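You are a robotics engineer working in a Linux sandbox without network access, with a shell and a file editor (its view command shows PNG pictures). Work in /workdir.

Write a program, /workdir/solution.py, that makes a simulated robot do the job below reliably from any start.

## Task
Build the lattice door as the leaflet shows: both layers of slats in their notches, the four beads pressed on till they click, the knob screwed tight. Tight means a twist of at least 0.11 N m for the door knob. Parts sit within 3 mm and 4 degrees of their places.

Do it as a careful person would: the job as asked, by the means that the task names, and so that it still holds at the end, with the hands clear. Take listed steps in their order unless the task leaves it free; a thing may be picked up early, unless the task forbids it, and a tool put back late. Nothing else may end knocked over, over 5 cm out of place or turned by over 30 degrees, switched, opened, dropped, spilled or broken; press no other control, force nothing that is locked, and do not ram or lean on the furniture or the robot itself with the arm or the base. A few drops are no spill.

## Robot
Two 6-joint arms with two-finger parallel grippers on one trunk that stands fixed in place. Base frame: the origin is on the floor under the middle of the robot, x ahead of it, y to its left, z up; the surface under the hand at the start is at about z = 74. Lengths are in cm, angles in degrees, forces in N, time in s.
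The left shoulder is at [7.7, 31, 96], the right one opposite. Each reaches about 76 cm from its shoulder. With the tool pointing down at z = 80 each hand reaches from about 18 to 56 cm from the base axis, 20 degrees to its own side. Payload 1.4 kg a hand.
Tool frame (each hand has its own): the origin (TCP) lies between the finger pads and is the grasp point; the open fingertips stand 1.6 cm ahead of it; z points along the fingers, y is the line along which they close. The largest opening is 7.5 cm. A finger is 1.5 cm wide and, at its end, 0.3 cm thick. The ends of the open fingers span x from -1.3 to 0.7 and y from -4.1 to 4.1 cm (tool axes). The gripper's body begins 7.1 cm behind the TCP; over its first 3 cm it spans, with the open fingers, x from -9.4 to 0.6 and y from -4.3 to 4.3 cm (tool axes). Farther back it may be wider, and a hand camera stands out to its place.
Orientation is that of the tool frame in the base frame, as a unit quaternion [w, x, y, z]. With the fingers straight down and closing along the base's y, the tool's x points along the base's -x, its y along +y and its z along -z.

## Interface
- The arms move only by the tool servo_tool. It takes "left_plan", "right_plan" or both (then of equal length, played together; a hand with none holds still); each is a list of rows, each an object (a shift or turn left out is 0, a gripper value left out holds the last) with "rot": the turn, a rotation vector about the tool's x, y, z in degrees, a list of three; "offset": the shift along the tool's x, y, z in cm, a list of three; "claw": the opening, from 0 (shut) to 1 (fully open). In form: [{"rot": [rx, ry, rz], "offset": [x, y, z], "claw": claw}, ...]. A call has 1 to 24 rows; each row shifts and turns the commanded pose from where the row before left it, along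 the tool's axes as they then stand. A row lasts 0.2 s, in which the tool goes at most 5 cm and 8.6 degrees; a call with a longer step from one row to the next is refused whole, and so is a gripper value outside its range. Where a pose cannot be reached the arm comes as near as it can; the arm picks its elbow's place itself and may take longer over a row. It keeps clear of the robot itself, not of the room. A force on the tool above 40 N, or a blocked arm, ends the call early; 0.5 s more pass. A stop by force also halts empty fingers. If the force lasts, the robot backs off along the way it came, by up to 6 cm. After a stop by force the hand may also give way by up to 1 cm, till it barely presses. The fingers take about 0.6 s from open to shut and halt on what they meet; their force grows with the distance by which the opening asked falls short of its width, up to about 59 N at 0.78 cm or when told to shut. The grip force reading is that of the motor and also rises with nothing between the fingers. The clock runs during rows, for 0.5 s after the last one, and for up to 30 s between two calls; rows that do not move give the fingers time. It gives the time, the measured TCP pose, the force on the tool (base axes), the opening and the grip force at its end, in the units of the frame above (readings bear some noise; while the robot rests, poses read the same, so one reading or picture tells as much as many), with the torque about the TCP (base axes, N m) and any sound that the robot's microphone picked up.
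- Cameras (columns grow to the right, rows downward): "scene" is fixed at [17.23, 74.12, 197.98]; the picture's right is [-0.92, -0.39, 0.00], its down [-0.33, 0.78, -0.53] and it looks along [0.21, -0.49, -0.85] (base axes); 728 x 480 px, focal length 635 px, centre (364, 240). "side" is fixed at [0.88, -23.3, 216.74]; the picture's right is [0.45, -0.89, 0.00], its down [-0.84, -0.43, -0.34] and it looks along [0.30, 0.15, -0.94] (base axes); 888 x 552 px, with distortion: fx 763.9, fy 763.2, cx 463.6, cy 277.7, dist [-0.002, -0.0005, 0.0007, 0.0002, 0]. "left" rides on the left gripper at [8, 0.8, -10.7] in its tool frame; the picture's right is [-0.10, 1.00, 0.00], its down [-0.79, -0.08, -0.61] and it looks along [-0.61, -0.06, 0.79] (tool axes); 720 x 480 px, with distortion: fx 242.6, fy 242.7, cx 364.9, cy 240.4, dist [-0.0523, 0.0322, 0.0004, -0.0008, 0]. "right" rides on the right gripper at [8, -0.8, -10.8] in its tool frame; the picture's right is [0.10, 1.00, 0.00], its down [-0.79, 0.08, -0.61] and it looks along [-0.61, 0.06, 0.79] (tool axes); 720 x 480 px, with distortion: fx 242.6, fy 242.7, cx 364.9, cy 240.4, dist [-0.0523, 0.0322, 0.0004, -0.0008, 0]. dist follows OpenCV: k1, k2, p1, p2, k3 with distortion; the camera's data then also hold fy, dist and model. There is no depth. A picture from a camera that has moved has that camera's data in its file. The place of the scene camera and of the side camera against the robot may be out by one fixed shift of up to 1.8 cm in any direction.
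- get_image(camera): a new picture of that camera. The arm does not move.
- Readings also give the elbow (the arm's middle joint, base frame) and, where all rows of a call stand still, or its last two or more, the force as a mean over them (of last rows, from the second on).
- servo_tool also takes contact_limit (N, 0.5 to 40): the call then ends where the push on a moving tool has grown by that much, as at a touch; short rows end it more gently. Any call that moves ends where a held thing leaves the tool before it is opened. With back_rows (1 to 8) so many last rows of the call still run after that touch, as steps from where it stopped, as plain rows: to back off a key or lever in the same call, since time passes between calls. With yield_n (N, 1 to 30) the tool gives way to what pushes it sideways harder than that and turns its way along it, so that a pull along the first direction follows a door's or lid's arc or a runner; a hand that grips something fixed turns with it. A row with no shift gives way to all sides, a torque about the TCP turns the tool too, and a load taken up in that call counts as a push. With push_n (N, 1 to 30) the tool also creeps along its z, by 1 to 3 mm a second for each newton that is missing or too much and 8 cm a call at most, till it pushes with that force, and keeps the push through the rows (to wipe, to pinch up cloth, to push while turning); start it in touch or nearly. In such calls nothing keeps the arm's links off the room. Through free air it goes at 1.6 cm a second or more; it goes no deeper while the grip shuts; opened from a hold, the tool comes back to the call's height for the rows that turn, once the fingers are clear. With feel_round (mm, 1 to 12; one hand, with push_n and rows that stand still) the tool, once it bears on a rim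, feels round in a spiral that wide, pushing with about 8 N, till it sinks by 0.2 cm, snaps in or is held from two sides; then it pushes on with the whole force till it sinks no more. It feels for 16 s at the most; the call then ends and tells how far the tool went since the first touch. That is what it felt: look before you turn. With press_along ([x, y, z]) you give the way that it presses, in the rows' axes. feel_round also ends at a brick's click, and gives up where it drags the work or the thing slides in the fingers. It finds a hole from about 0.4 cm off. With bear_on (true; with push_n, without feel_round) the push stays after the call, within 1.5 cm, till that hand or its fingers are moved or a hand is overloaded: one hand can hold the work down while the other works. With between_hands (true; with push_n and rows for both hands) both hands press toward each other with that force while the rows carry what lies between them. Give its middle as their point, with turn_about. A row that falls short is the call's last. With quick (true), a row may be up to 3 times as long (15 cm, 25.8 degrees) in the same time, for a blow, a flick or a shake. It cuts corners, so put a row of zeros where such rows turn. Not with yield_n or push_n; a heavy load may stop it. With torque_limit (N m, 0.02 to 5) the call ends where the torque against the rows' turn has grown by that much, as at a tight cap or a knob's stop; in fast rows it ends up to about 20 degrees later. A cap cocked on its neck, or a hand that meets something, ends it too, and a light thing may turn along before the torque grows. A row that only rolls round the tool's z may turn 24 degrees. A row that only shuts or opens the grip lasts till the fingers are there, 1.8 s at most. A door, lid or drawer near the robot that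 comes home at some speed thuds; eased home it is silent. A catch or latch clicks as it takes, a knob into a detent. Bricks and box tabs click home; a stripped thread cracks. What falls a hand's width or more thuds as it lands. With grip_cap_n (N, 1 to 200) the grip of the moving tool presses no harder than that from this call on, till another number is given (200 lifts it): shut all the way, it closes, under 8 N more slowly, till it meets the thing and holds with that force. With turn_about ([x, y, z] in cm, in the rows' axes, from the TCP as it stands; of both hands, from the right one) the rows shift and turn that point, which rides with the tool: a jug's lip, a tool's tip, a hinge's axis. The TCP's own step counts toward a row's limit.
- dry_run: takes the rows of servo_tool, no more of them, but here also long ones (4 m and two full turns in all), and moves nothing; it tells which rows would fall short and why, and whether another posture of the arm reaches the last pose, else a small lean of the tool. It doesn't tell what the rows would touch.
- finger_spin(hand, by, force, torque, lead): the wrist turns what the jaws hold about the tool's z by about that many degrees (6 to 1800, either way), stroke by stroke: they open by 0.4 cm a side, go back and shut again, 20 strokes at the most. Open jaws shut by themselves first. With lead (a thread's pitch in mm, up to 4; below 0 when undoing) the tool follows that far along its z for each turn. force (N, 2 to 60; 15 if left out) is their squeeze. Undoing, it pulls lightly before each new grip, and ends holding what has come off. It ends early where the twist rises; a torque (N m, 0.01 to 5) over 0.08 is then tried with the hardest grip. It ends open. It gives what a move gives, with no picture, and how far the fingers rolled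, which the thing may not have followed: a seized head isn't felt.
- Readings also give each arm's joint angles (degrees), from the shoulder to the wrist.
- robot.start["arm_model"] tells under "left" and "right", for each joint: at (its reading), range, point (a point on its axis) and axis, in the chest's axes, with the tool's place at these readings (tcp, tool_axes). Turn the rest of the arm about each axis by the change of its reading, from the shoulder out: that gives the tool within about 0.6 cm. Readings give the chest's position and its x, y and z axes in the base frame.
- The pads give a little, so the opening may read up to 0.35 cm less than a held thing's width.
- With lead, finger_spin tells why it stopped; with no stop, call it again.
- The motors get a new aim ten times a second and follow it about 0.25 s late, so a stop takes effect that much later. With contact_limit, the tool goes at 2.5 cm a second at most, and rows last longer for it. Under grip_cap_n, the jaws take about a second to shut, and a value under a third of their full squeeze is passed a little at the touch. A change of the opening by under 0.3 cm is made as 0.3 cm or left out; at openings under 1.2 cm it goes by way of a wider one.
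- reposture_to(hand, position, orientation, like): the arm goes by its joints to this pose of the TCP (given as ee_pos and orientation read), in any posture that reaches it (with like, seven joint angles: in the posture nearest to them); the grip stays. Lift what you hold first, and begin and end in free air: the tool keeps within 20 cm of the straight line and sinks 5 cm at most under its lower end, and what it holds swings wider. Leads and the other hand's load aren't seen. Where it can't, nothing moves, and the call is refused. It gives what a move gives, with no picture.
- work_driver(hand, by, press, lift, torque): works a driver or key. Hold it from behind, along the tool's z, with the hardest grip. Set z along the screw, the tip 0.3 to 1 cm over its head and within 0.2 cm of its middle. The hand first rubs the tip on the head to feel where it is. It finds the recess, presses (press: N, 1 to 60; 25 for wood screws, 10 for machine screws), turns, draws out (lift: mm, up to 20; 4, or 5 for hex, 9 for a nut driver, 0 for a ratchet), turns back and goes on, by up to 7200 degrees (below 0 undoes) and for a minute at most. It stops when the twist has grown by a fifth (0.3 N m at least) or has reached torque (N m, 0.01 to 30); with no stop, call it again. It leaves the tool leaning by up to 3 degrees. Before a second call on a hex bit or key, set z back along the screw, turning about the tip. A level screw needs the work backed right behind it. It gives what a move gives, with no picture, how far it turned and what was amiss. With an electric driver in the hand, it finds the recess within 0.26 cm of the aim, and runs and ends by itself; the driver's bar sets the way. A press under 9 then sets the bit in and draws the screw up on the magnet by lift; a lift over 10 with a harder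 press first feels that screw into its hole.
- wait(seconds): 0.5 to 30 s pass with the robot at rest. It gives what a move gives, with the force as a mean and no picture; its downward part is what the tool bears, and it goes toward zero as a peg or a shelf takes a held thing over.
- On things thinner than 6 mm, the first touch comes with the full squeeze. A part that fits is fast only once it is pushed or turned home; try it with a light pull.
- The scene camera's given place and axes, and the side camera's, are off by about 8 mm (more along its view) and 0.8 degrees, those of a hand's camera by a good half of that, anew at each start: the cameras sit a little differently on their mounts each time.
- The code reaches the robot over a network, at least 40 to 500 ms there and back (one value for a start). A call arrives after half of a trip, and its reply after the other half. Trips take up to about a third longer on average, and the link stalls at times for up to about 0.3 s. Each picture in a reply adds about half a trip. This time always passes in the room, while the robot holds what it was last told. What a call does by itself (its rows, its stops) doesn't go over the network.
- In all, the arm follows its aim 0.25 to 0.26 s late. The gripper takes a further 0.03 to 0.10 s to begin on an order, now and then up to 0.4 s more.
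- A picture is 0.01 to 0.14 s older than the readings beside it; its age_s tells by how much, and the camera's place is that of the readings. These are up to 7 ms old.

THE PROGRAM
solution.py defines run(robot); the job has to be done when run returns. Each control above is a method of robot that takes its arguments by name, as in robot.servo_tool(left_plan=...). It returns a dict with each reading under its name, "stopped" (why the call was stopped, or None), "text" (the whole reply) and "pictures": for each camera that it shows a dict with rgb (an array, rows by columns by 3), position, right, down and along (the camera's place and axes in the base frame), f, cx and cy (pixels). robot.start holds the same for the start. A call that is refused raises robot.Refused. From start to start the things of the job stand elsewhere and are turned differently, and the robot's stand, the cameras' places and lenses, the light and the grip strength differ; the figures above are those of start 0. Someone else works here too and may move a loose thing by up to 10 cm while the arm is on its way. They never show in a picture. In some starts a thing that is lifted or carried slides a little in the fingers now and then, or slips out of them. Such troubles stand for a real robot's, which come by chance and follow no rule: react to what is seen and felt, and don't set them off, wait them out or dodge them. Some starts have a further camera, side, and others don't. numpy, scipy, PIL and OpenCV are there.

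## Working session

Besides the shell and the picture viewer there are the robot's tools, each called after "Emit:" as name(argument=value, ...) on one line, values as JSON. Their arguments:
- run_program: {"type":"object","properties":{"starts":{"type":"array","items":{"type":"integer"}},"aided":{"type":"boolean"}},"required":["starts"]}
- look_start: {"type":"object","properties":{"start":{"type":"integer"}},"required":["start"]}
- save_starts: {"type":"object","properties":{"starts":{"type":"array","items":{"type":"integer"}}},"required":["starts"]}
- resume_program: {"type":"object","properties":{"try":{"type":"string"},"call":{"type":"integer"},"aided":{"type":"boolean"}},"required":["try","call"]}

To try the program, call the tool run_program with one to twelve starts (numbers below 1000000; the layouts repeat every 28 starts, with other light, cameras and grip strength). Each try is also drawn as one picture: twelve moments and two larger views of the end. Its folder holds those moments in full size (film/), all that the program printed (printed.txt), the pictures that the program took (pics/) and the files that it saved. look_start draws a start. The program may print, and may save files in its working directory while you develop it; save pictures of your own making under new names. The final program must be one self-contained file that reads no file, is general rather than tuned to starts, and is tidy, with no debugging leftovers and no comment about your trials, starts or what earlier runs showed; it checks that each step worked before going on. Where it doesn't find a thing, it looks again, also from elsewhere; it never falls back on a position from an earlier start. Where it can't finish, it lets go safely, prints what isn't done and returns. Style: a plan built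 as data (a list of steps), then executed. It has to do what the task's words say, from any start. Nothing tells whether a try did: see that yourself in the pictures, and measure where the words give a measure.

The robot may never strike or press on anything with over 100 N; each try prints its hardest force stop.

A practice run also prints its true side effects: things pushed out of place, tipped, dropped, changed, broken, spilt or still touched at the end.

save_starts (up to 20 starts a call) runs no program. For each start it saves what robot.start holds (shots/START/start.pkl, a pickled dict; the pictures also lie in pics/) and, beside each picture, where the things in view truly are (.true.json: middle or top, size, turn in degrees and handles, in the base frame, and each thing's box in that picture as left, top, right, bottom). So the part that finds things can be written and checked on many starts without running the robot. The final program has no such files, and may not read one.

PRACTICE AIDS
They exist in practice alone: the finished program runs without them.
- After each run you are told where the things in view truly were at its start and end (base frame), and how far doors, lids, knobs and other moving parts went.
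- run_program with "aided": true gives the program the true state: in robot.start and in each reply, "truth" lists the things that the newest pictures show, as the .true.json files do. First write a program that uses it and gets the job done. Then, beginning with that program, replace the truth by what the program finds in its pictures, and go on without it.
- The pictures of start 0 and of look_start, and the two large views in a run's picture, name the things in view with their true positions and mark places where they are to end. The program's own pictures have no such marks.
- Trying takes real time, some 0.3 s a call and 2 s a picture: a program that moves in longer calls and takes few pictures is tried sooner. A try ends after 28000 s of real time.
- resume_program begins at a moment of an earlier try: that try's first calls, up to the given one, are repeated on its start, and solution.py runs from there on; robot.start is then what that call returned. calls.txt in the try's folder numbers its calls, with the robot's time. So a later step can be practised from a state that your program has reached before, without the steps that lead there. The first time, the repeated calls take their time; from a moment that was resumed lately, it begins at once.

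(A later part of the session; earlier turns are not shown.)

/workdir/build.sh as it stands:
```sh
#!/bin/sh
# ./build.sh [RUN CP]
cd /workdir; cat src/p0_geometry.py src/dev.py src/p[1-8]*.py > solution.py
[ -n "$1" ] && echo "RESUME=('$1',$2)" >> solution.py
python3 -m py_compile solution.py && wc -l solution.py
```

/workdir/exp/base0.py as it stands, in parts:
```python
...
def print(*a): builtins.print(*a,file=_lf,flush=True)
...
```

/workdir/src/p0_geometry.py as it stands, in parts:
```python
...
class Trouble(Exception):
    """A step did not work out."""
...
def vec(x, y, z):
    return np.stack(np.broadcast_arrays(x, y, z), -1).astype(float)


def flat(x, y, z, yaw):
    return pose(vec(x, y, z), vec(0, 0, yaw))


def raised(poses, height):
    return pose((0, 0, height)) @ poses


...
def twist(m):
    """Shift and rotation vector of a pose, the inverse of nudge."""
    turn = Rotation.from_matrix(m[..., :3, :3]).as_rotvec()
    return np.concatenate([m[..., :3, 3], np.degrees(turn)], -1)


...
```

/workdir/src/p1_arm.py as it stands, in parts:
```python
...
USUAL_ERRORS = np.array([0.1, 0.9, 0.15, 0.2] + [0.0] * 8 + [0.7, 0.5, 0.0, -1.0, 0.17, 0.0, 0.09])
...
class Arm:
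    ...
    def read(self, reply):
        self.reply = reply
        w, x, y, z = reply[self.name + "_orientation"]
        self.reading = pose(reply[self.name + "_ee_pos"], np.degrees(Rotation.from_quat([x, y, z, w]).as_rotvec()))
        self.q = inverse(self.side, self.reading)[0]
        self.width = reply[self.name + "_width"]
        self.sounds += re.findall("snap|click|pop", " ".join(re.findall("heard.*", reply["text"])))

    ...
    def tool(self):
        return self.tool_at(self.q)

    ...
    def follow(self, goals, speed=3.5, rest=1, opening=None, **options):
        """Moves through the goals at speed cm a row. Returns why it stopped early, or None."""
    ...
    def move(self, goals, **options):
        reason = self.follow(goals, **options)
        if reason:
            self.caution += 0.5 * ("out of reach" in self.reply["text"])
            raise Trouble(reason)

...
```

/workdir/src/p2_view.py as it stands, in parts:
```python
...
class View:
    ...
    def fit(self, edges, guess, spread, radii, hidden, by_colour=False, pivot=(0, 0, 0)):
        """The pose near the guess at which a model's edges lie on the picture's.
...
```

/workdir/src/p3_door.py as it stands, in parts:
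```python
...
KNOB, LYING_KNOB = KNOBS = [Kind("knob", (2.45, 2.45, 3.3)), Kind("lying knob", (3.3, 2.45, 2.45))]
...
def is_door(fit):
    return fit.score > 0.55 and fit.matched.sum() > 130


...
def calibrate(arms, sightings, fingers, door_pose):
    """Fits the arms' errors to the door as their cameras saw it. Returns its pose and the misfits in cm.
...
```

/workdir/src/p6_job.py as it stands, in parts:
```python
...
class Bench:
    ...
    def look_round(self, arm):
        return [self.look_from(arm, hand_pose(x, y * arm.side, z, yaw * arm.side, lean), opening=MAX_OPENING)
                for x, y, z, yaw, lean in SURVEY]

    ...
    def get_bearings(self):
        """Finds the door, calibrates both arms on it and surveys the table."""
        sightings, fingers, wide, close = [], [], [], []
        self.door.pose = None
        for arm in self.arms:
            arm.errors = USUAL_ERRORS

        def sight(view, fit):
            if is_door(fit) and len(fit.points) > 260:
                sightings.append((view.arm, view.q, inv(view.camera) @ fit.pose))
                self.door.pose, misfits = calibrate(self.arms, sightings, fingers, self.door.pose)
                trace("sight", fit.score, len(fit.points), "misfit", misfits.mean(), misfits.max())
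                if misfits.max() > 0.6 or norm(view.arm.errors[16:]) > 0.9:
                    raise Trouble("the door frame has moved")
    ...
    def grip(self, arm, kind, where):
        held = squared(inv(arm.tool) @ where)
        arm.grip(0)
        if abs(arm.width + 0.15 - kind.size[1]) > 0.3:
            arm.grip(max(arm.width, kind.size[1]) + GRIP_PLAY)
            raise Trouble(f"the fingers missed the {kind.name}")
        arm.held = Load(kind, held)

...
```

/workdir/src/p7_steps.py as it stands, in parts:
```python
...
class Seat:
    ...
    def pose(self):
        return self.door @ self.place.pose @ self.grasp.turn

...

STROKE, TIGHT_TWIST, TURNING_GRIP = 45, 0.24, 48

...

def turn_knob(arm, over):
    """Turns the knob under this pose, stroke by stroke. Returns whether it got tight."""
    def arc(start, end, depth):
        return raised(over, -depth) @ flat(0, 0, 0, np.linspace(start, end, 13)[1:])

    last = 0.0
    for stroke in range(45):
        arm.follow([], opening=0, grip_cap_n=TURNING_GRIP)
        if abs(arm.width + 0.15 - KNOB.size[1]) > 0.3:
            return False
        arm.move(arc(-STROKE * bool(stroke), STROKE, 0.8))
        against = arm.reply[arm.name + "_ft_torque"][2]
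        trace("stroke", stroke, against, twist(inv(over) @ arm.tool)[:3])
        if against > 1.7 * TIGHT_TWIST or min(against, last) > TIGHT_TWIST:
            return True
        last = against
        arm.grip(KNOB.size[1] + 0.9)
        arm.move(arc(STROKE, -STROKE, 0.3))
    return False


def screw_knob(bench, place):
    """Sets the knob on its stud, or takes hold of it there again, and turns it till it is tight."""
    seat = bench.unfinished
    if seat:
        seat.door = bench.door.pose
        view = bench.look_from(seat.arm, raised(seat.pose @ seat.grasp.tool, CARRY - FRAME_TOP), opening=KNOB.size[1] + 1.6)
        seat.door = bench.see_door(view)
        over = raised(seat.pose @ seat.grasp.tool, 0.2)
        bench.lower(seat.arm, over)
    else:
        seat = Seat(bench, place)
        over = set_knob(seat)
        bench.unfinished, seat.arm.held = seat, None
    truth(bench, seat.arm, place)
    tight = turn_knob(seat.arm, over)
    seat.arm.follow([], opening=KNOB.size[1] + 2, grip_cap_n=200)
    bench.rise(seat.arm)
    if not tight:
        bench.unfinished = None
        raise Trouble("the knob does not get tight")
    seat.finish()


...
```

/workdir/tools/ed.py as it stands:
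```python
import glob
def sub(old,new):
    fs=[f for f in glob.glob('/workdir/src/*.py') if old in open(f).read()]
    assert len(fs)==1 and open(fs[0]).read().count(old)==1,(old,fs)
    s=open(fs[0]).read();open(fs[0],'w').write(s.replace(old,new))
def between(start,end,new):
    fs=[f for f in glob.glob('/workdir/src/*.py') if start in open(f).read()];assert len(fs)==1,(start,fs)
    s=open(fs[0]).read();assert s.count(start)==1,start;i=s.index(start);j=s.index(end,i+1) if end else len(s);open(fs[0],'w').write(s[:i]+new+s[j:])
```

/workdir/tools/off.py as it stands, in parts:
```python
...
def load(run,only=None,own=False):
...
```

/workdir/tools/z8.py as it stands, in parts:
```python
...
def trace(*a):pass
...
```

View /workdir/runs/032_start45/film.png

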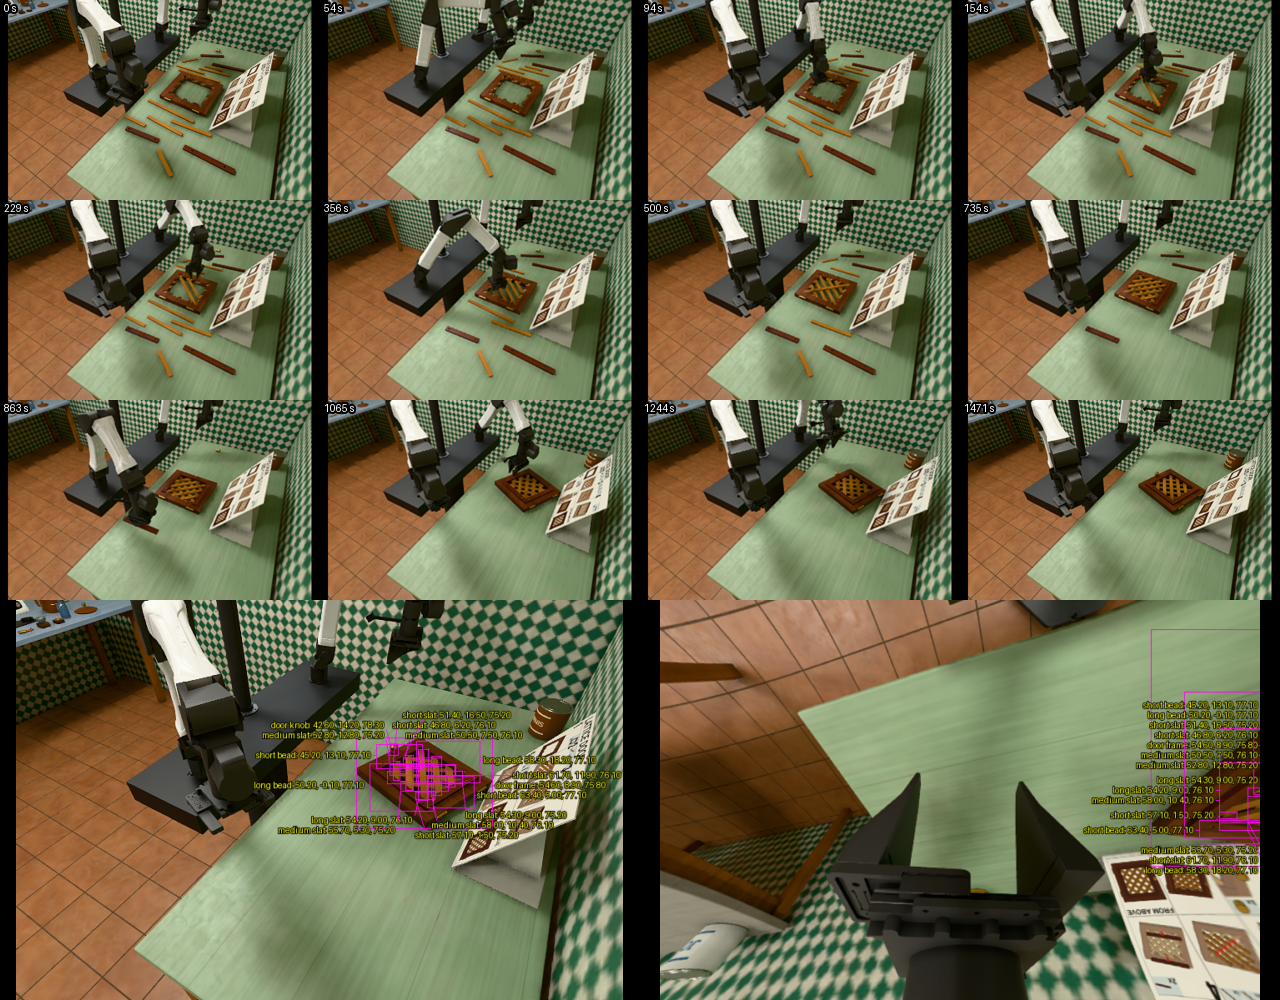

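```bash
cd /workdir; cp -r src src_old5; cat > /tmp/e.py <<'EOF'
exec(open('/workdir/tools/ed.py').read())
sub("STROKE, TIGHT_TWIST, TURNING_GRIP = 45, 0.24, 48","STROKE, TIGHT_TWIST, TURNING_GRIP = 45, 0.2, 48")
between("def turn_knob(arm, over):","def screw_knob(",'''def turn_knob(arm, over):
    """Turns the knob under this pose, stroke by stroke, and keeps the fingertips above the bead beside it.
    Returns whether the twist has ended two strokes in a row."""
    def arc(start, end, press=0.0):
        return pose(shift - (0, 0, press)) @ over @ flat(0, 0, 0, np.linspace(start, end, 13)[1:])

    shift, stops = vec(0, 0, 0.2), 0
    for stroke in range(45):
        arm.follow([], opening=0, grip_cap_n=TURNING_GRIP)
        if abs(arm.width + 0.15 - KNOB.size[1]) > 0.3:
            return False
        goals = [*arc(-STROKE * bool(stroke), STROKE, 0.9 * (stroke < 2)), arc(0, STROKE)[-1]]
        stopped = arm.follow(goals, torque_limit=TIGHT_TWIST)
        against = arm.reply[arm.name + "_ft_torque"][2]
        trace("stroke", stroke, against, twist(inv(over) @ arm.tool), shift, stopped)
        stops = stops + 1 if stopped or against > 1.3 * TIGHT_TWIST else 0
        if stops == 2:
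            return True
        arm.grip(KNOB.size[1] + 0.9)
        shift[2] += max(over[2, 3] - 0.3 - arm.tool[2, 3], 0)
        arm.move(arc(twist(inv(over) @ arm.goal)[5], -STROKE))
        miss = (raised(over, -0.1) - arm.tool)[:3, 3]
        if norm(miss[:2]) > 1.2:
            raise Trouble("the fingers have caught on the door")
        shift += 0.5 * miss
    return False


''')
EOF
python3 /tmp/e.py; grep -n "CHECKPOINT 16" runs/032_start{45,56,43}/log.txt; ./build.sh 032_start45 16; grep -h "^TRUTH knob" runs/032_start{56,62,43,47,53,44,46,48,51}/log.txt | cut -c1-140
```

```text
runs/032_start45/log.txt:861:CHECKPOINT 16 call 530 t 901.30
runs/032_start56/log.txt:1162:CHECKPOINT 16 call 735 t 1482.50
runs/032_start43/log.txt:867:CHECKPOINT 16 call 544 t 891.70
1952 solution.py
TRUTH knob [ 0.09 -0.07  0.55] yaw 6.00 tilt 0 z [77.1, 80.4] frame [44.5, -4.4, 75.8] -96.00
TRUTH knob [0.09 0.06 0.05] yaw 6.00 tilt 0 z [76.6, 79.9] frame [44.3, -4.4, 75.8] -95.00
TRUTH knob [0.09 0.06 0.05] yaw 6.00 tilt 0 z [76.6, 79.9] frame [44.3, -4.4, 75.8] -95.00
TRUTH knob [ 0.04 -0.06  0.55] yaw 21.00 tilt 0 z [77.1, 80.4] frame [44.2, -9.5, 75.8] -92.00
TRUTH knob [0.04 0.04 0.05] yaw 20.00 tilt 0 z [76.6, 79.9] frame [44.4, -9.5, 75.8] -92.00
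TRUTH knob [ 0.05 -0.07  0.55] yaw -37.00 tilt 0 z [77.1, 80.4] frame [38.0, 0.4, 75.8] -89.00
TRUTH knob [0.04 0.06 0.05] yaw -38.00 tilt 0 z [76.6, 79.9] frame [38.0, 0.4, 75.8] -88.00
TRUTH knob [0.04 0.06 0.05] yaw -38.00 tilt 0 z [76.6, 79.9] frame [38.0, 0.4, 75.8] -88.00
TRUTH knob [ 0.05 -0.13  0.55] yaw -3.00 tilt 0 z [77.1, 80.4] frame [36.6, -21.3, 75.8] 179.00
TRUTH knob [0.05 0.1  0.05] yaw -4.00 tilt 0 z [76.6, 79.9] frame [36.6, -21.2, 75.8] 180.00
TRUTH knob [0.03 0.01 0.55] yaw 22.00 tilt 0 z [77.1, 80.4] frame [44.8, 6.0, 75.8] -93.00
TRUTH knob [ 0.02 -0.02  0.05] yaw 23.00 tilt 0 z [76.6, 79.9] frame [44.9, 6.0, 75.8] -94.00
TRUTH knob [-0.04 -0.12  0.55] yaw -38.00 tilt 0 z [77.1, 80.4] frame [41.6, 3.9, 75.8] 96.00
TRUTH knob [-0.05  0.01  0.05] yaw -39.00 tilt 0 z [76.6, 79.9] frame [41.7, 3.5, 75.8] 97.00
TRUTH knob [ 0.04 -0.09  0.55] yaw 41.00 tilt 0 z [77.1, 80.4] frame [42.4, -12.4, 75.8] -93.00
TRUTH knob [0.04 0.04 0.05] yaw 41.00 tilt 0 z [76.6, 79.9] frame [42.1, -12.8, 75.8] -92.00
TRUTH knob [ 0.05 -0.03  0.55] yaw 41.00 tilt 0 z [77.1, 80.4] frame [42.0, -10.2, 75.8] -91.00
TRUTH knob [-0.05 -0.16  0.05] yaw 42.00 tilt 0 z [76.6, 79.9] frame [42.1, -10.1, 75.8] -92.00
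TRUTH knob [-0.05  0.07  0.55] yaw -10.00 tilt 0 z [77.1, 80.4] frame [42.0, -10.7, 75.8] -91.00
TRUTH knob [0.05 0.07 0.05] yaw -10.00 tilt 0 z [76.6, 79.9] frame [42.0, -10.7, 75.8] -91.00
```

```bash
cd /workdir; grep -h "^sight" runs/03[0-2]_start*/log.txt | grep -v xx | awk '{b=int($2*20)/20; n[b]++; if($6>m[b])m[b]=$6} END{for(b in n)print b,n[b],m[b]}' | sort -n; grep -H "^sight" runs/03[0-2]_start*/log.txt | awk '$2<0.72' | grep -v start40 | head -30
```

```text
0.55 1 2.14
0.6 6 1.30
0.65 2 0.15
0.7 5 0.59
0.75 40 0.63
0.8 132 0.60
0.85 263 0.60
0.9 135 0.60
0.95 7 0.22
runs/030_start34/log.txt:sight 0.70 209 misfit 0.19 0.59
runs/031_start53/log.txt:sight 0.69 696 misfit 0.09 0.15
runs/031_start54/log.txt:sight 0.69 499 misfit 0.10 0.15
runs/032_start51/log.txt:sight 0.62 344 misfit 0.12 0.22
```

Emit:
resume_program(try="032_start45", call=530, aided=true)

```text
start 45: the program ran to its end; ended at 1224 s after 153 calls; force stops 0; side effects: none; picture: runs/033_start45/film.png
truly, at the start (base frame, cm): door frame middle [45.4, 0.7, 75.8], turned -92.0 degrees; long slat middle [42.6, 18.7, 74.4], turned 2.0 degrees; medium slat middle [34.8, 22.7, 74.4], turned 0.0 degrees; medium slat middle [49.9, 27.9, 74.4], turned 3.0 degrees; short slat middle [30.0, 33.5, 74.4], turned -130.0 degrees; short slat middle [48.4, 32.1, 74.4], turned 2.0 degrees; long slat middle [40.8, -18.6, 74.4], turned -4.0 degrees; medium slat middle [55.1, -23.9, 74.4], turned -176.0 degrees; medium slat middle [43.1, -28.8, 74.4], turned -4.0 degrees; short slat middle [28.9, -33.8, 74.4], turned 179.0 degrees; short slat middle [52.9, -46.0, 74.4], turned -36.0 degrees; long bead middle [56.9, 38.0, 74.5], turned 6.0 degrees; short bead middle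 [42.1, 47.7, 74.5], turned 114.0 degrees; long bead middle [67.9, -35.3, 74.5], turned -1.0 degrees; short bead middle [36.7, -39.0, 74.5], turned -85.0 degrees; door knob middle [43.8, 56.7, 75.2], turned 169.0 degrees
truly, at the end (base frame, cm): door frame middle [41.8, 0.7, 75.8], turned -92.0 degrees; long slat middle [41.8, 1.0, 75.2], turned -47.0 degrees; medium slat middle [39.0, 3.9, 76.1], turned 44.0 degrees; medium slat middle [44.7, 3.8, 75.2], turned -47.0 degrees; short slat middle [36.3, 6.8, 76.1], turned -136.0 degrees; short slat middle [47.6, 6.6, 75.2], turned -46.0 degrees; long slat middle [41.8, 0.9, 76.1], turned 43.0 degrees; medium slat middle [44.5, -2.0, 76.1], turned -137.0 degrees; medium slat middle [38.9, -1.8, 75.2], turned -47.0 degrees; short slat middle [35.9, -4.5, 75.2], turned 134.0 degrees; short slat middle [47.3, -4.9, 76.1], turned 44.0 degrees; long bead middle [31.8, 1.3, 77.1], turned -91.0 degrees; short bead middle [42.0, 11.0, 77.1], turned 89.0 degrees; long bead middle [51.8, 0.7, 77.1], turned 88.0 degrees; short bead middle [41.5, -9.0, 77.1], turned -91.0 degrees; door knob middle [42.1, 13.8, 78.3], turned 10.0 degrees
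The lattice door is built.
```

```bash
cd /workdir; grep -E "^stroke|^TRUTH" runs/033_start45/log.txt | cut -c1-200; tail -16 runs/033_start45/log.txt | cut -c1-260; grep -H "^sight" runs/03[0-2]_start*/log.txt | awk '$6>0.5' | grep -v start40 | awk '{print $1}' | uniq -c
```

```text
TRUTH knob [ 0.04 -0.06  0.55] yaw 8.00 tilt 0 z [77.1, 80.4] frame [41.8, 0.6, 75.8] -92.00
stroke 0 0.06 [-0.02  0.02 -0.    0.04  0.1  43.98] [0.  0.  0.2] None
stroke 1 0.08 [ 0.01 -0.02  0.33 -0.05 -0.42 44.19] [-0.01 -0.01  0.33] None
stroke 2 0.07 [ 0.09  0.1   0.16 -0.44  0.09 44.56] [0.03 0.06 0.36] None
stroke 3 0.04 [-0.01  0.01  0.23 -0.19  0.04 44.33] [0.07 0.08 0.41] None
stroke 4 -0.02 [ 0.01 -0.03  0.14 -0.36  0.23 44.45] [0.03 0.07 0.42] None
stroke 5 0.06 [ 0.06 -0.02  0.05 -0.4  -0.03 44.33] [-0.01  0.08  0.39] None
stroke 6 0.05 [ 0.09  0.14  0.21 -0.56  0.53 44.1 ] [-0.    0.17  0.44] None
stroke 7 0.00 [ 0.05  0.08  0.05 -0.32  0.11 44.09] [-0.06  0.22  0.43] None
stroke 8 0.07 [ 0.06  0.03  0.1  -0.24  0.25 43.98] [-0.12  0.25  0.44] None
stroke 9 0.03 [ 0.1   0.1   0.1  -0.25  0.26 44.45] [-0.11  0.31  0.45] None
stroke 10 0.04 [ 0.13  0.11  0.07 -0.63  0.38 43.98] [-0.07  0.34  0.44] None
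stroke 11 0.04 [ 0.06  0.02  0.07 -0.1   0.18 44.21] [-0.08  0.36  0.42] None
stroke 12 0.07 [ 0.1   0.01  0.12 -0.35  0.23 44.34] [-0.1   0.4   0.44] None
stroke 13 0.06 [ 0.03  0.07  0.11 -0.24  0.26 44.09] [-0.11  0.45  0.45] None
stroke 14 0.01 [ 0.03  0.06  0.03 -0.24  0.26 43.98] [-0.15  0.5   0.41] None
stroke 15 0.02 [ 0.1   0.1   0.2  -0.24  0.26 44.09] [-0.14  0.6   0.45] None
stroke 16 0.03 [ 0.07  0.03  0.09 -0.09  0.18 43.98] [-0.17  0.61  0.44] None
stroke 17 0.03 [ 0.09  0.08  0.2  -0.22  0.15 44.34] [-0.15  0.61  0.5 ] None
stroke 18 0.08 [ 0.13  0.15  0.03 -0.13  0.29 44.1 ] [-0.16  0.68  0.45] None
stroke 19 0.04 [ 0.08  0.07 -0.01 -0.18  0.03 44.2 ] [-0.18  0.74  0.4 ] None
stroke 20 0.06 [ 0.15  0.12  0.12 -0.55  0.52 44.1 ] [-0.12  0.76  0.42] None
stroke 21 0.05 [ 0.07  0.11  0.09 -0.5   0.31 44.34] [-0.1   0.78  0.41] None
stroke 22 0.06 [ 0.02  0.03  0.19 -0.29 -0.   44.2 ] [-0.14  0.77  0.45] None
stroke 23 0.03 [ 0.08  0.13  0.14 -0.41  0.45 43.98] [-0.16  0.82  0.48] None
stroke 24 -0.01 [ 0.14  0.06 -0.08 -0.31  0.15 21.19] [-0.12  0.88  0.41] stopped in row 10 (left hand): the torque grew by the amount asked; the commanded pose is now the measured one
stroke 25 -0.19 [ -0.44   0.49  -0.23   0.01  -0.13 -40.  ] [-0.04  0.47  0.26] stopped in row 3 (left hand): the torque grew by the amount asked; the commanded pose is now the measured one
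TRUTH knob [ 0.05 -0.16  0.05] yaw 12.00 tilt 0 z [76.7, 80.0] frame [41.8, 0.7, 75.8] -92.00
stroke 24 -0.01 [ 0.14  0.06 -0.08 -0.31  0.15 21.19] [-0.12  0.88  0.41] stopped in row 10 (left hand): the torque grew by the amount asked; the commanded pose is now the measured one
left t 1208 at [41.89 13.75 80.11] lag [-0.06  0.   -0.09] [ 0.01  0.11 -0.35] w 3.37 
left t 1211 at [41.94 14.59 80.31] lag [-0.04 -0.05 -0.21] [-0.37  0.01  0.03] w 3.37 
left t 1212 at [42.2  14.5  80.34] lag [ 0.22 -0.14 -0.2 ] [ 0.38 -0.02 -0.36] w 2.38 
left t 1213 at [42.27 14.4  80.34] lag [-0.06 -0.08 -0.04] [  0.34  -0.2  -84.98] w 2.38 stopped in row 3 (left hand): the torque grew by the amount asked; the commanded pose is now the measured one
stroke 25 -0.19 [ -0.44   0.49  -0.23   0.01  -0.13 -40.  ] [-0.04  0.47  0.26] stopped in row 3 (left hand): the torque grew by the amount asked; the commanded pose is now the measured one
left t 1214 at [42.19 14.43 80.23] lag [-0.08  0.03 -0.11] [ 0.11  0.07 -0.25] w 4.46 
left t 1215 at [42.06 14.44 82.37] lag [-0.21  0.03 -0.33] [ 0.01  0.01 -0.41] w 4.46 
left t 1216 at [42.06 14.44 82.37] lag [-0.21  0.03 -0.33] [ 0.01  0.01 -0.41] w 4.46 
TRUTH knob [ 0.05 -0.16  0.05] yaw 12.00 tilt 0 z [76.7, 80.0] frame [41.8, 0.7, 75.8] -92.00
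CHECKPOINT 17 call 148 t 1215.90
left t 1217 at [42.06 14.44 82.38] lag [-0.21  0.03 -0.32] [ 0.01  0.01 -0.41] w 4.46 
left t 1218 at [42.07 14.44 82.38] lag [-0.2   0.03 -0.32] [ 0.01  0.01 -0.41] w 4.46 
right t 1219 at [ 27.81 -44.73  94.82] lag [-0.19  0.27 -0.18] [-0.09 -0.    0.13] w 0.00 
right t 1220 at [ 27.81 -44.73  94.82] lag [-0.19  0.27 -0.18] [-0.09 -0.    0.13] w 0.00 
left t 1224 at [27.66 44.89 94.69] lag [-0.34 -0.12 -0.31] [ 0.15 -0.27 -0.57] w 4.46 
     11 runs/030_start34/log.txt:sight
      1 runs/031_start62/log.txt:sight
```

```bash
cd /workdir; cat > /tmp/e.py <<'EOF'
exec(open('/workdir/tools/ed.py').read())
sub("STROKE, TIGHT_TWIST, TURNING_GRIP = 45, 0.2, 48","STROKE, TIGHT_TWIST, TURNING_GRIP = [-45, -15, 15, 45], 0.24, 48")
between("def turn_knob(arm, over):","def screw_knob(",'''def turn_knob(arm, over):
    """Turns the knob under this pose, stroke by stroke, and keeps the fingertips above the bead beside it.
    Returns whether it got tight."""
    def arc(start, end, press=0.0):
        return pose(shift - (0, 0, press)) @ over @ flat(0, 0, 0, np.linspace(start, end, round(abs(end - start) / 7.5) + 1)[1:])

    shift, twists, angles = vec(0, 0, 0.2), [0.0], [0] + STROKE[-2:]
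    for stroke in range(45):
        arm.follow([], opening=0, grip_cap_n=TURNING_GRIP)
        if abs(arm.width + 0.15 - KNOB.size[1]) > 0.3:
            return False
        for start, end in zip(angles, angles[1:]):
            arm.move(arc(start, end, 0.9 * (stroke < 2 and end < STROKE[-1])))
            twists.append(arm.reply[arm.name + "_ft_torque"][2])
            if twists[-1] > 1.7 * TIGHT_TWIST or min(twists[-2:]) > TIGHT_TWIST:
                trace("tight", np.array(twists[-4:]), twist(inv(over) @ arm.tool))
                return True
        trace("stroke", stroke, np.array(twists[-3:]), twist(inv(over) @ arm.tool), shift)
        arm.grip(KNOB.size[1] + 0.9)
        shift[2] += max(over[2, 3] - 0.3 - arm.tool[2, 3], 0)
        arm.move(arc(STROKE[-1], STROKE[0]))
        miss, angles = (raised(over, -0.1) - arm.tool)[:3, 3], STROKE
        if norm(miss[:2]) > 1.2:
            raise Trouble("the fingers have caught on the door")
        shift += 0.5 * miss
    return False


''')
between("        sightings, fingers, wide, close = [], [], [], []","        for arm in self.arms:\n            views = self.look_round(arm)",'''        sightings, strays, fingers, wide, close = [], [], [], [], []
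        self.door.pose = None
        for arm in self.arms:
            arm.errors = USUAL_ERRORS

        def sight(view, fit):
            if not is_door(fit) or len(fit.points) < 260:
                return
            sightings.append((view.arm, view.q, inv(view.camera) @ fit.pose))
            where, misfits = calibrate(self.arms, sightings, fingers, self.door.pose)
            trace("sight", fit.score, len(fit.points), "misfit", misfits.mean(), misfits.max())
            if misfits.max() > 0.55 or norm(view.arm.errors[16:]) > 0.9:
                strays.append(sightings.pop())
                if len(strays) > 2 or not sightings:
                    raise Trouble("the door frame has moved")
                where, _ = calibrate(self.arms, sightings, fingers, self.door.pose)
            self.door.pose = where

''')
EOF
python3 /tmp/e.py; ./build.sh 032_start45 16;  grep -h "^sight" runs/031_start62/log.txt | head -24 | tr '\n' ';'
```

```text
1957 solution.py
sight 0.81 808 misfit 0.01 0.01;sight 0.88 689 misfit 0.08 0.09;sight 0.92 616 misfit 0.10 0.11;sight 0.79 339 misfit 0.09 0.13;sight 0.83 575 misfit 0.09 0.15;sight 0.90 366 misfit 0.09 0.17;sight 0.91 805 misfit 0.11 0.16;sight 0.75 221 misfit 0.19 0.63;sight 0.85 803 misfit 0.00 0.00;sight 0.85 686 misfit 0.05 0.05;sight 0.91 617 misfit 0.08 0.08;sight 0.79 338 misfit 0.08 0.11;sight 0.83 574 misfit 0.08 0.11;sight 0.90 372 misfit 0.07 0.12;sight 0.87 807 misfit 0.08 0.14;sight 0.74 220 misfit 0.11 0.25;sight 0.89 876 misfit 0.10 0.25;sight 0.84 791 misfit 0.09 0.25;sight 0.93 683 misfit 0.10 0.25;sight 0.85 729 misfit 0.10 0.25;sight 0.93 734 misfit 0.09 0.25;sight 0.92 734 misfit 0.10 0.25;sight 0.89 440 misfit 0.10 0.25;sight 0.87 829 misfit 0.10 0.25;
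```

Emit:
resume_program(try="032_start45", call=530, aided=true)

```text
start 45: the program ran to its end; ended at 1251 s after 204 calls; force stops 0; side effects: none; picture: runs/034_start45/film.png
truly, at the start (base frame, cm): door frame middle [45.4, 0.7, 75.8], turned -92.0 degrees; long slat middle [42.6, 18.7, 74.4], turned 2.0 degrees; medium slat middle [34.8, 22.7, 74.4], turned 0.0 degrees; medium slat middle [49.9, 27.9, 74.4], turned 3.0 degrees; short slat middle [30.0, 33.5, 74.4], turned -130.0 degrees; short slat middle [48.4, 32.1, 74.4], turned 2.0 degrees; long slat middle [40.8, -18.6, 74.4], turned -4.0 degrees; medium slat middle [55.1, -23.9, 74.4], turned -176.0 degrees; medium slat middle [43.1, -28.8, 74.4], turned -4.0 degrees; short slat middle [28.9, -33.8, 74.4], turned 179.0 degrees; short slat middle [52.9, -46.0, 74.4], turned -36.0 degrees; long bead middle [56.9, 38.0, 74.5], turned 6.0 degrees; short bead middle [42.1, 47.7, 74.5], turned 114.0 degrees; long bead middle [67.9, -35.3, 74.5], turned -1.0 degrees; short bead middle [36.7, -39.0, 74.5], turned -85.0 degrees; door knob middle [43.8, 56.7, 75.2], turned 169.0 degrees
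truly, at the end (base frame, cm): door frame middle [41.8, 0.6, 75.8], turned -92.0 degrees; long slat middle [41.9, 0.9, 75.2], turned -47.0 degrees; medium slat middle [39.1, 3.8, 76.1], turned 44.0 degrees; medium slat middle [44.8, 3.8, 75.2], turned -47.0 degrees; short slat middle [36.4, 6.7, 76.1], turned -137.0 degrees; short slat middle [47.7, 6.5, 75.2], turned -47.0 degrees; long slat middle [41.8, 0.9, 76.1], turned 43.0 degrees; medium slat middle [44.6, -2.0, 76.1], turned -137.0 degrees; medium slat middle [38.9, -1.8, 75.2], turned -47.0 degrees; short slat middle [36.0, -4.5, 75.2], turned 133.0 degrees; short slat middle [47.3, -4.9, 76.1], turned 43.0 degrees; long bead middle [31.9, 1.3, 77.1], turned -91.0 degrees; short bead middle [42.2, 11.0, 77.1], turned 88.0 degrees; long bead middle [51.8, 0.7, 77.1], turned 88.0 degrees; short bead middle [41.6, -9.0, 77.1], turned -92.0 degrees; door knob middle [42.2, 13.8, 78.3], turned 51.0 degrees
The lattice door is built.
```

```bash
cd /workdir; grep -E "^stroke|^TRUTH|^tight" runs/034_start45/log.txt | cut -c1-200 | awk 'NR<4||NR>20'; tail -18 runs/034_start45/log.txt | head -12| cut -c1-260; tail -5 runs/034_start45/calls.txt | cut -c1-300; cat runs/034_start45/printed.txt | tail; python3 - <<'EOF'
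import json,glob
f=sorted(glob.glob('/workdir/shots/*/pics/*.true.json')+glob.glob('/workdir/shots/*/*.true.json'))[0]
d=json.load(open(f))
for t in (d if isinstance(d,list) else d.get('things',d)):
    if 'knob' in str(t.get('name')) or 'frame' in str(t.get('name')):print(t)
EOF
```

```text
TRUTH knob [ 0.04 -0.06  0.55] yaw -37.00 tilt 0 z [77.1, 80.4] frame [41.8, 0.6, 75.8] -92.00
stroke 0 [0.   0.06 0.01] [-0.04  0.01 -0.    0.12 -0.32 44.14] [0.  0.  0.2]
stroke 1 [0.02 0.02 0.02] [ 0.03  0.11  0.38 -0.08  0.36 44.39] [ 0.03 -0.    0.37]
stroke 19 [0.03 0.05 0.03] [ 0.03  0.09  0.06  0.03  0.02 44.14] [-0.23  0.76  0.48]
stroke 20 [0.01 0.07 0.02] [ 0.12  0.13  0.15 -0.18 -0.05 44.02] [-0.25  0.79  0.51]
stroke 21 [-0.03  0.03  0.05] [ 0.12  0.12  0.16 -0.12  0.1  44.5 ] [-0.27  0.86  0.53]
stroke 22 [0.05 0.04 0.07] [ 0.11  0.1  -0.08 -0.15  0.21 44.5 ] [-0.26  0.89  0.49]
stroke 23 [0.02 0.02 0.05] [ 0.04  0.12  0.02 -0.09 -0.01 44.39] [-0.24  0.88  0.52]
stroke 24 [0.03 0.18 0.32] [-0.04 -0.06  0.05 -0.09 -0.19 41.93] [-0.25  0.89  0.52]
tight [0.32 0.22 0.37 0.43] [-0.06 -0.07  0.12 -0.09 -0.19 42.16]
TRUTH knob [-0.06 -0.06  0.05] yaw -37.00 tilt 0 z [76.6, 79.9] frame [41.8, 0.6, 75.8] -92.00
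stroke 24 [0.03 0.18 0.32] [-0.04 -0.06  0.05 -0.09 -0.19 41.93] [-0.25  0.89  0.52]
left t 1231 at [42.26 13.84 80.16] lag [ 0.36 -0.74 -0.48] [-0.37 -0.13 -0.98] w 3.37 
left t 1234 at [42.16 13.58 80.05] lag [ 0.25 -0.99 -0.6 ] [-0.14 -0.14 -0.07] w 3.37 
left t 1236 at [42.13 13.65 79.95] lag [ 0.22 -0.92 -0.7 ] [-0.17 -0.3   0.08] w 2.38 
left t 1237 at [42.22 13.84 79.95] lag [ 0.31 -0.81 -0.7 ] [-0.23 -0.39 -2.14] w 2.38 
left t 1239 at [42.32 13.75 79.99] lag [ 0.41 -0.89 -0.65] [-0.28 -0.45 -2.73] w 2.38 
left t 1241 at [42.24 13.68 80.01] lag [ 0.33 -0.97 -0.61] [-0.2  -0.09 -2.84] w 2.38 
tight [0.32 0.22 0.37 0.43] [-0.06 -0.07  0.12 -0.09 -0.19 42.16]
left t 1242 at [42.15 13.72 80.03] lag [ 0.25 -0.93 -0.59] [-0.34  0.1  -0.98] w 4.46 
left t 1243 at [42.08 13.66 81.97] lag [ 0.18 -0.98 -0.72] [-0.31  0.34 -0.52] w 4.46 
left t 1244 at [42.08 13.66 81.97] lag [ 0.18 -0.98 -0.72] [-0.31  0.34 -0.52] w 4.46 
TRUTH knob [-0.06 -0.06  0.05] yaw -37.00 tilt 0 z [76.6, 79.9] frame [41.8, 0.6, 75.8] -92.00
730 1244.5 s servo_tool
731 1245.5 s servo_tool
732 1246.3 s servo_tool
733 1247.3 s servo_tool
734 1250.8 s servo_tool
The lattice door is built.
{'name': 'door frame', 'centre': [55.7, -5.9, 75.8], 'size': [28.7, 28.0, 3.5], 'yaw': -94.0, 'tilt': 0, 'foot_top_z': [74.0, 77.5], 'box': [34, 223, 223, 328]}
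{'name': 'door knob', 'centre': [36.7, 0.7, 75.2], 'size': [2.5, 2.5, 3.3], 'yaw': -68.0, 'tilt': 84, 'foot_top_z': [73.8, 76.6], 'box': [119, 195, 145, 213]}
```

```bash
cd /workdir; cat src/p4_table.py
```

```text
# ---------------------------------------------------------------- the table and what lies on it

CELL = 0.25
MAP_X, MAP_Y = np.arange(8, 100, CELL), np.arange(-84, 84, CELL)
MAP_POINTS = vec(MAP_X[:, None], MAP_Y[None], TABLE + 0.45)
# Wood is redder than WOOD; the slats are paler than PALE, the frame and the beads darker.
WOOD, PALE = 0.27, -1.6


def mosaic(views, covered):
    """The colours of the table's plane from above, and where it was seen."""
    total, weight = np.zeros(MAP_POINTS.shape), np.zeros(MAP_POINTS.shape[:2])
    for view in views:
        eye = view.camera[:3, 3]
        pixels, seen = view.in_sight(apply(inv(view.camera), MAP_POINTS), view.gripper_mask(6) | view.mask(covered, 2))
        sharpness = seen * ((eye[2] - TABLE) / norm(MAP_POINTS - eye, axis=-1) ** 3) ** 2
        sharpness *= np.where(MAP_Y * view.arm.side > -10, 1, 0.1)
        total += sharpness[..., None] * view.sample(view.colours, pixels)
        weight += sharpness
    seen = weight > 2e-10
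    return total / np.maximum(weight, 1e-12)[..., None] * seen[..., None], seen


def cells(points):
    """The map's rows and columns under these points."""
    return (np.clip(((points[..., 0] - MAP_X[0]) / CELL).round().astype(int), 0, len(MAP_X) - 1),
            np.clip(((points[..., 1] - MAP_Y[0]) / CELL).round().astype(int), 0, len(MAP_Y) - 1))


def footprint(points, margin=0.0):
    """The cells under a convex solid, widened by the margin."""
    covered = np.zeros(MAP_POINTS.shape[:2], np.uint8)
    cv2.fillConvexPoly(covered, cv2.convexHull(np.stack(cells(points)[::-1], -1).astype(np.int32)), 1)
    return distance_to(covered > 0) <= margin


def distance_to(region):
    return cv2.distanceTransform((~region).astype(np.uint8), cv2.DIST_L2, 5) * CELL


def blobs(region):
    count, labels = cv2.connectedComponents(region.astype(np.uint8), connectivity=4)
    areas = np.bincount(labels.ravel()) * CELL ** 2
    return [labels == i for i in range(1, count) if areas[i] > 2]


def best_bar(evidence, kinds, centre, reach):
    """The bar that covers most of the evidence (1 for, -1 against) near the centre, with its gain."""
    offsets = np.arange(-reach, reach, CELL)
    patch = vec(offsets[:, None], offsets[None], 0)
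    best = (-np.inf,)
    for yaw in np.arange(0, 180, 1.5):
        turned = flat(*centre, TABLE, yaw)
        picture = evidence[cells(apply(turned, patch))]
        for kind in kinds:
            box = tuple(int(round(side / CELL)) for side in kind.size[1::-1])
            gains = cv2.boxFilter(picture, -1, box, normalize=False, borderType=cv2.BORDER_CONSTANT) * CELL ** 2
            row, column = np.unravel_index(gains.argmax(), gains.shape)
            if gains[row, column] > best[0]:
                half_cell = [CELL / 2 * (side % 2 == 0) for side in box[::-1]]
                middle = offsets[row] - half_cell[0], offsets[column] - half_cell[1], 0
                best = gains[row, column], Part(kind, turned @ pose(middle))
    return best


class Part:
    """A loose part: x along it, the origin on its underside."""

    def __init__(self, kind, where):
        self.kind, self.pose = kind, where

    @property
    def solid(self):
        return apply(self.pose, corners(self.kind.size))


def level(m):
    """The pose flat on the table that is nearest to this one."""
    return flat(m[0, 3], m[1, 3], TABLE, yaw_of(m))


def locate_bar(view, kind, guess):
    """The slat or bead that lies on the table near the guess, flat or on edge, or None."""
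    hidden, spread, fits = view.gripper_mask(), (1, 1, 0.01, 0.02, 0.02, 3), []
    height, width, length = sorted(kind.size)
    for shape, doubt in ((Kind(kind.name, (length, width, height)), 0), (Kind(kind.name, (length, height, width)), 0.1)):
        rough = view.fit(partial(bar_outline, shape), guess, spread, (16, 10, 6, 4), hidden, by_colour=True)
        fine = view.fit(partial(bar_edges, shape), rough.pose, spread, (3, 2), hidden)
        fits.append(((rough.score + fine.score) / 2 - doubt, Part(shape, level(fine.pose))))
    score, part = max(fits, key=lambda fit: fit[0])
    trace("bar fit", [round(float(fit[0]), 2) for fit in fits], twist(inv(guess) @ part.pose))
    return part if score > 0.55 else None


def locate_knob(view, guess):
    """The knob, standing or lying, whose silhouette covers the brass near the guess best, or None."""
    zoom, to_camera = 2, inv(view.camera)
    corner = view.project(apply(to_camera, raised(guess, 1.3)[:3, 3])) - 50
    window = corner + np.dstack(np.meshgrid(*[np.arange(0, 100, 1 / zoom)] * 2))
    brass = view.sample(np.clip(view.colours[..., 0] / 0.15 - 1, -1, 1) * ~view.gripper_mask(2), window)
    pieces = [np.vstack([circle(radius, 24) + (0, 0, z) for z, radius in piece]) for piece in KNOB_PROFILE]

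    def silhouette(kind, x):
        where = to_camera @ guess @ flat(*x[:2], 0, 30 * x[2]) @ (LYING if kind == LYING_KNOB else np.eye(4))
        covered = np.zeros(brass.shape, np.uint8)
        for piece in pieces:
            outline = (view.project(apply(where, piece)) - corner) * zoom * 16
            cv2.fillConvexPoly(covered, cv2.convexHull(outline.astype(np.int32)), 1, shift=4)
        return covered

    fits = []
    for kind, turn in [(KNOB, 0)] + [(LYING_KNOB, turn) for turn in range(0, 12, 2)]:
        simplex = np.vstack([np.zeros(3), 0.6 * np.eye(3)]) + (0, 0, turn)
        result = minimize(lambda x: -(silhouette(kind, x) * brass).sum(), simplex[0], method="Nelder-Mead",
                          options={"initial_simplex": simplex, "xatol": 0.01, "fatol": 2})
        fits.append((result.fun, kind, result.x * (1, 1, kind == LYING_KNOB)))
    _, kind, x = min(fits, key=lambda fit: fit[0])
    inside = silhouette(kind, x) > 0
    around = (cv2.dilate(inside.astype(np.uint8), np.ones((15, 15))) > 0) & ~inside
    contrast = brass[inside].sum() / (inside.sum() + 1) - brass[around].sum() / (around.sum() + 1)
    trace("knob fit", kind.name, x * (1, 1, 30), "contrast", float(contrast), [int(-f[0]) for f in fits])
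    return Part(kind, guess @ flat(*x[:2], 0, 30 * x[2])) if contrast > 1 else None


def locate(view, kind, guess):
    return locate_knob(view, guess) if kind in KNOBS else locate_bar(view, kind, guess)


def relief(door, parts):
    """How high the door and the loose parts stand over each cell."""
    heights = door.height(apply(inv(door.pose), MAP_POINTS))
    for part in parts:
        heights[footprint(part.solid)] = part.kind.size[2]
    return heights


def resting(kind, spots, heights):
    """The poses in which a bar comes to rest when it falls on the relief at these spots."""
    along = np.linspace(-0.5, 0.5, 16) * kind.size[0]
    under = cv2.dilate(heights, np.ones((5, 5)))[cells(apply(spots, vec(along, 0, 0)))]
    slopes = (under[:, None, 8:] - under[:, :8, None]) / (along[8:] - along[:8, None])
    middles = (under[:, :8, None] - slopes * along[:8, None]).reshape(len(spots), -1)
    slope = slopes.reshape(len(spots), -1)[range(len(spots)), middles.argmax(1)]
    return spots @ pose(vec(0, 0, middles.max(1)), vec(0, -np.degrees(np.arctan(slope)), 0))


def locate_fallen(views, fallen, door, parts):
    """A bar that fell near this pose, found by its edges and by wood of its colour where none is known to be, or None."""
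    kind, heights = fallen.kind, relief(door, parts)
    alike = SLATS if kind in SLATS else BEADS
    known = [part.solid for part in parts if part.kind in alike]
    known += [apply(door.pose @ place.pose, corners(place.kind.size)) for place in door.filled if place.kind in alike]
    if kind in BEADS:
        rail = corners((FRAME_SIZE, (FRAME_SIZE - WINDOW) / 2, FRAME_TOP)) + (0, (FRAME_SIZE + WINDOW) / 4, 0)
        known += list(apply(door.pose @ flat(0, 0, 0, [0, 90, 180, 270]), rail))
    evidence = []
    for view in views:
        its_colour = (view.colours[..., 0] > WOOD) & ((view.colours[..., 2] > PALE) == (kind in SLATS))
        evidence.append((view, np.where(its_colour, np.where(view.mask(known, 2), 0.1, 1), -1), view.gripper_mask()))
    top = vec(*grid(np.linspace(-0.48, 0.48, 24), [-0.4, 0, 0.4], [1])) * kind.size

    def cover(poses):
        shares = []
        for view, image, hidden in evidence:
            pixels, seen = view.in_sight(apply(inv(view.camera) @ poses, top), hidden)
            column, row = (pixels * seen[..., None]).round().astype(int).transpose(2, 0, 1)
            shares.append((image[row, column] * seen).mean(1))
        return np.mean(shares, axis=0)

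    def refined(guess):
        for view, _, hidden in evidence:
            guess = view.fit(partial(bar_top, kind), guess, (0.4, 0.3, 0.03, 0.5, 0.3, 3), (8, 5, 3), hidden).pose
        scores = [view.fit(partial(bar_top, kind), guess, (0.1, 0.06, 0.06, 1, 0.3, 0.3), (3, 2), hidden).score for view, _, hidden in evidence]
        return min(scores) + cover(guess[None])[0], guess

    x, y, yaw = grid(*[np.arange(-11, 11.1, 0.6)] * 2, np.arange(-90, 90, 3))
    poses = resting(kind, level(fallen.pose) @ flat(x, y, 0, yaw), heights)
    score, best = max(map(refined, poses[np.argsort(-cover(poses))[:60]]), key=lambda pair: pair[0])
    trace("fallen", kind.name, float(score), float(cover(best[None])[0]), best[:3, 3], yaw_of(best))
    return Part(kind, best) if score > 0.75 else None


def opened(region, width):
    """The region without all that is narrower than the width."""
    kernel = np.ones((int(width / CELL) | 1,) * 2)
    return cv2.morphologyEx(region.astype(np.uint8), cv2.MORPH_OPEN, kernel) > 0


def find_parts(colours, seen, top):
    """The slats, the beads and the knob that a mosaic shows on the table's top."""
    def surrounded(solid):
        beside = footprint(solid, 1.5) & ~footprint(solid, 0.7) & seen
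        return (abs(redness[beside]) < 0.2).sum() / (beside.sum() + 1)

    redness, parts, knobs = colours[..., 0], [], []
    wood = (redness > WOOD) & top
    for blob in blobs(wood & (distance_to(opened(wood, 5.5)) > 2)):
        points = MAP_POINTS[blob]
        centre, reach = points[:, :2].mean(0), norm(np.ptp(points, axis=0)) / 2 + 3
        if reach < 6.5 and surrounded(points) > 0.6:
            knobs.append((np.maximum(redness[blob] - WOOD, 0).sum(), Part(LYING_KNOB, flat(*centre, TABLE, 0))))
        near = distance_to(blob) < 0.6
        rest = near.copy()
        while 6.5 < reach < 30 and rest.sum() * CELL ** 2 > 14:
            evidence = np.where(near, np.clip(redness / WOOD - 1, -1, rest), -1.0 * seen).astype(np.float32)
            _, part = best_bar(evidence, BARS, centre, reach)
            dark = np.median(colours[footprint(part.solid), 2]) < PALE
            evidence[(evidence > 0) & ((colours[..., 2] < -2.45 * redness) != dark)] *= 0.3
            gain, part = best_bar(evidence, BEADS if dark else SLATS, centre, reach)
            if gain < (0.72 if dark else 0.55) * np.prod(part.kind.size[:2]) or surrounded(part.solid) < 0.3:
                break
            trace("found", part.kind.name, part.pose[:2, 3], yaw_of(part.pose), "gain", gain / np.prod(part.kind.size[:2]), "red", float(np.percentile(redness[footprint(part.solid)], 75)), "free", surrounded(part.solid))
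            parts.append(part)
            rest &= ~footprint(part.solid, 0.5)
    trace("knobs", [(round(float(a), 1), k.pose[:2, 3]) for a, k in knobs])
    return parts + [knob for size, knob in sorted(knobs, key=lambda pair: -pair[0])[:1] if size > 3]


class Table:
    """What a survey shows: the top, the loose parts on it and the tall things to keep off."""

    def __init__(self, views, door):
        plate = corners((2 * PLATE[0], 2 * PLATE[1], PLATE[2]), bottom=80)
        colours, seen = mosaic(views, [door.solid, plate])
        bare = seen & (abs(colours[..., 0]) < 0.13) & (colours[..., 1] < 0.45)
        wide = [blob for blob in blobs(opened(bare, 4)) if blob.sum() * CELL ** 2 > 200 and MAP_POINTS[blob][:, 0].mean() > 25]
        self.top = footprint(MAP_POINTS[np.any(wide, axis=0)])
        self.to_edge = distance_to(~self.top)
        self.parts = [part for part in find_parts(colours, seen, self.to_edge > 0.5)
                      if self.to_edge[cells(part.pose[:3, 3])] > 1.6]
        for part in self.parts:
            if part.kind in KNOBS:
                nearest = sorted(views, key=lambda view: norm(view.camera[:3, 3] - part.pose[:3, 3]))
                found = next(filter(None, (locate_knob(view, part.pose) for view in nearest if view.shows(part.solid))), part)
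                part.kind, part.pose = found.kind, found.pose
        known = [bare, ~self.top, footprint(door.solid, 3)] + [footprint(part.solid, 1.5) for part in self.parts]
        self.to_tall = distance_to(opened(~np.any(known, axis=0), 4))
```

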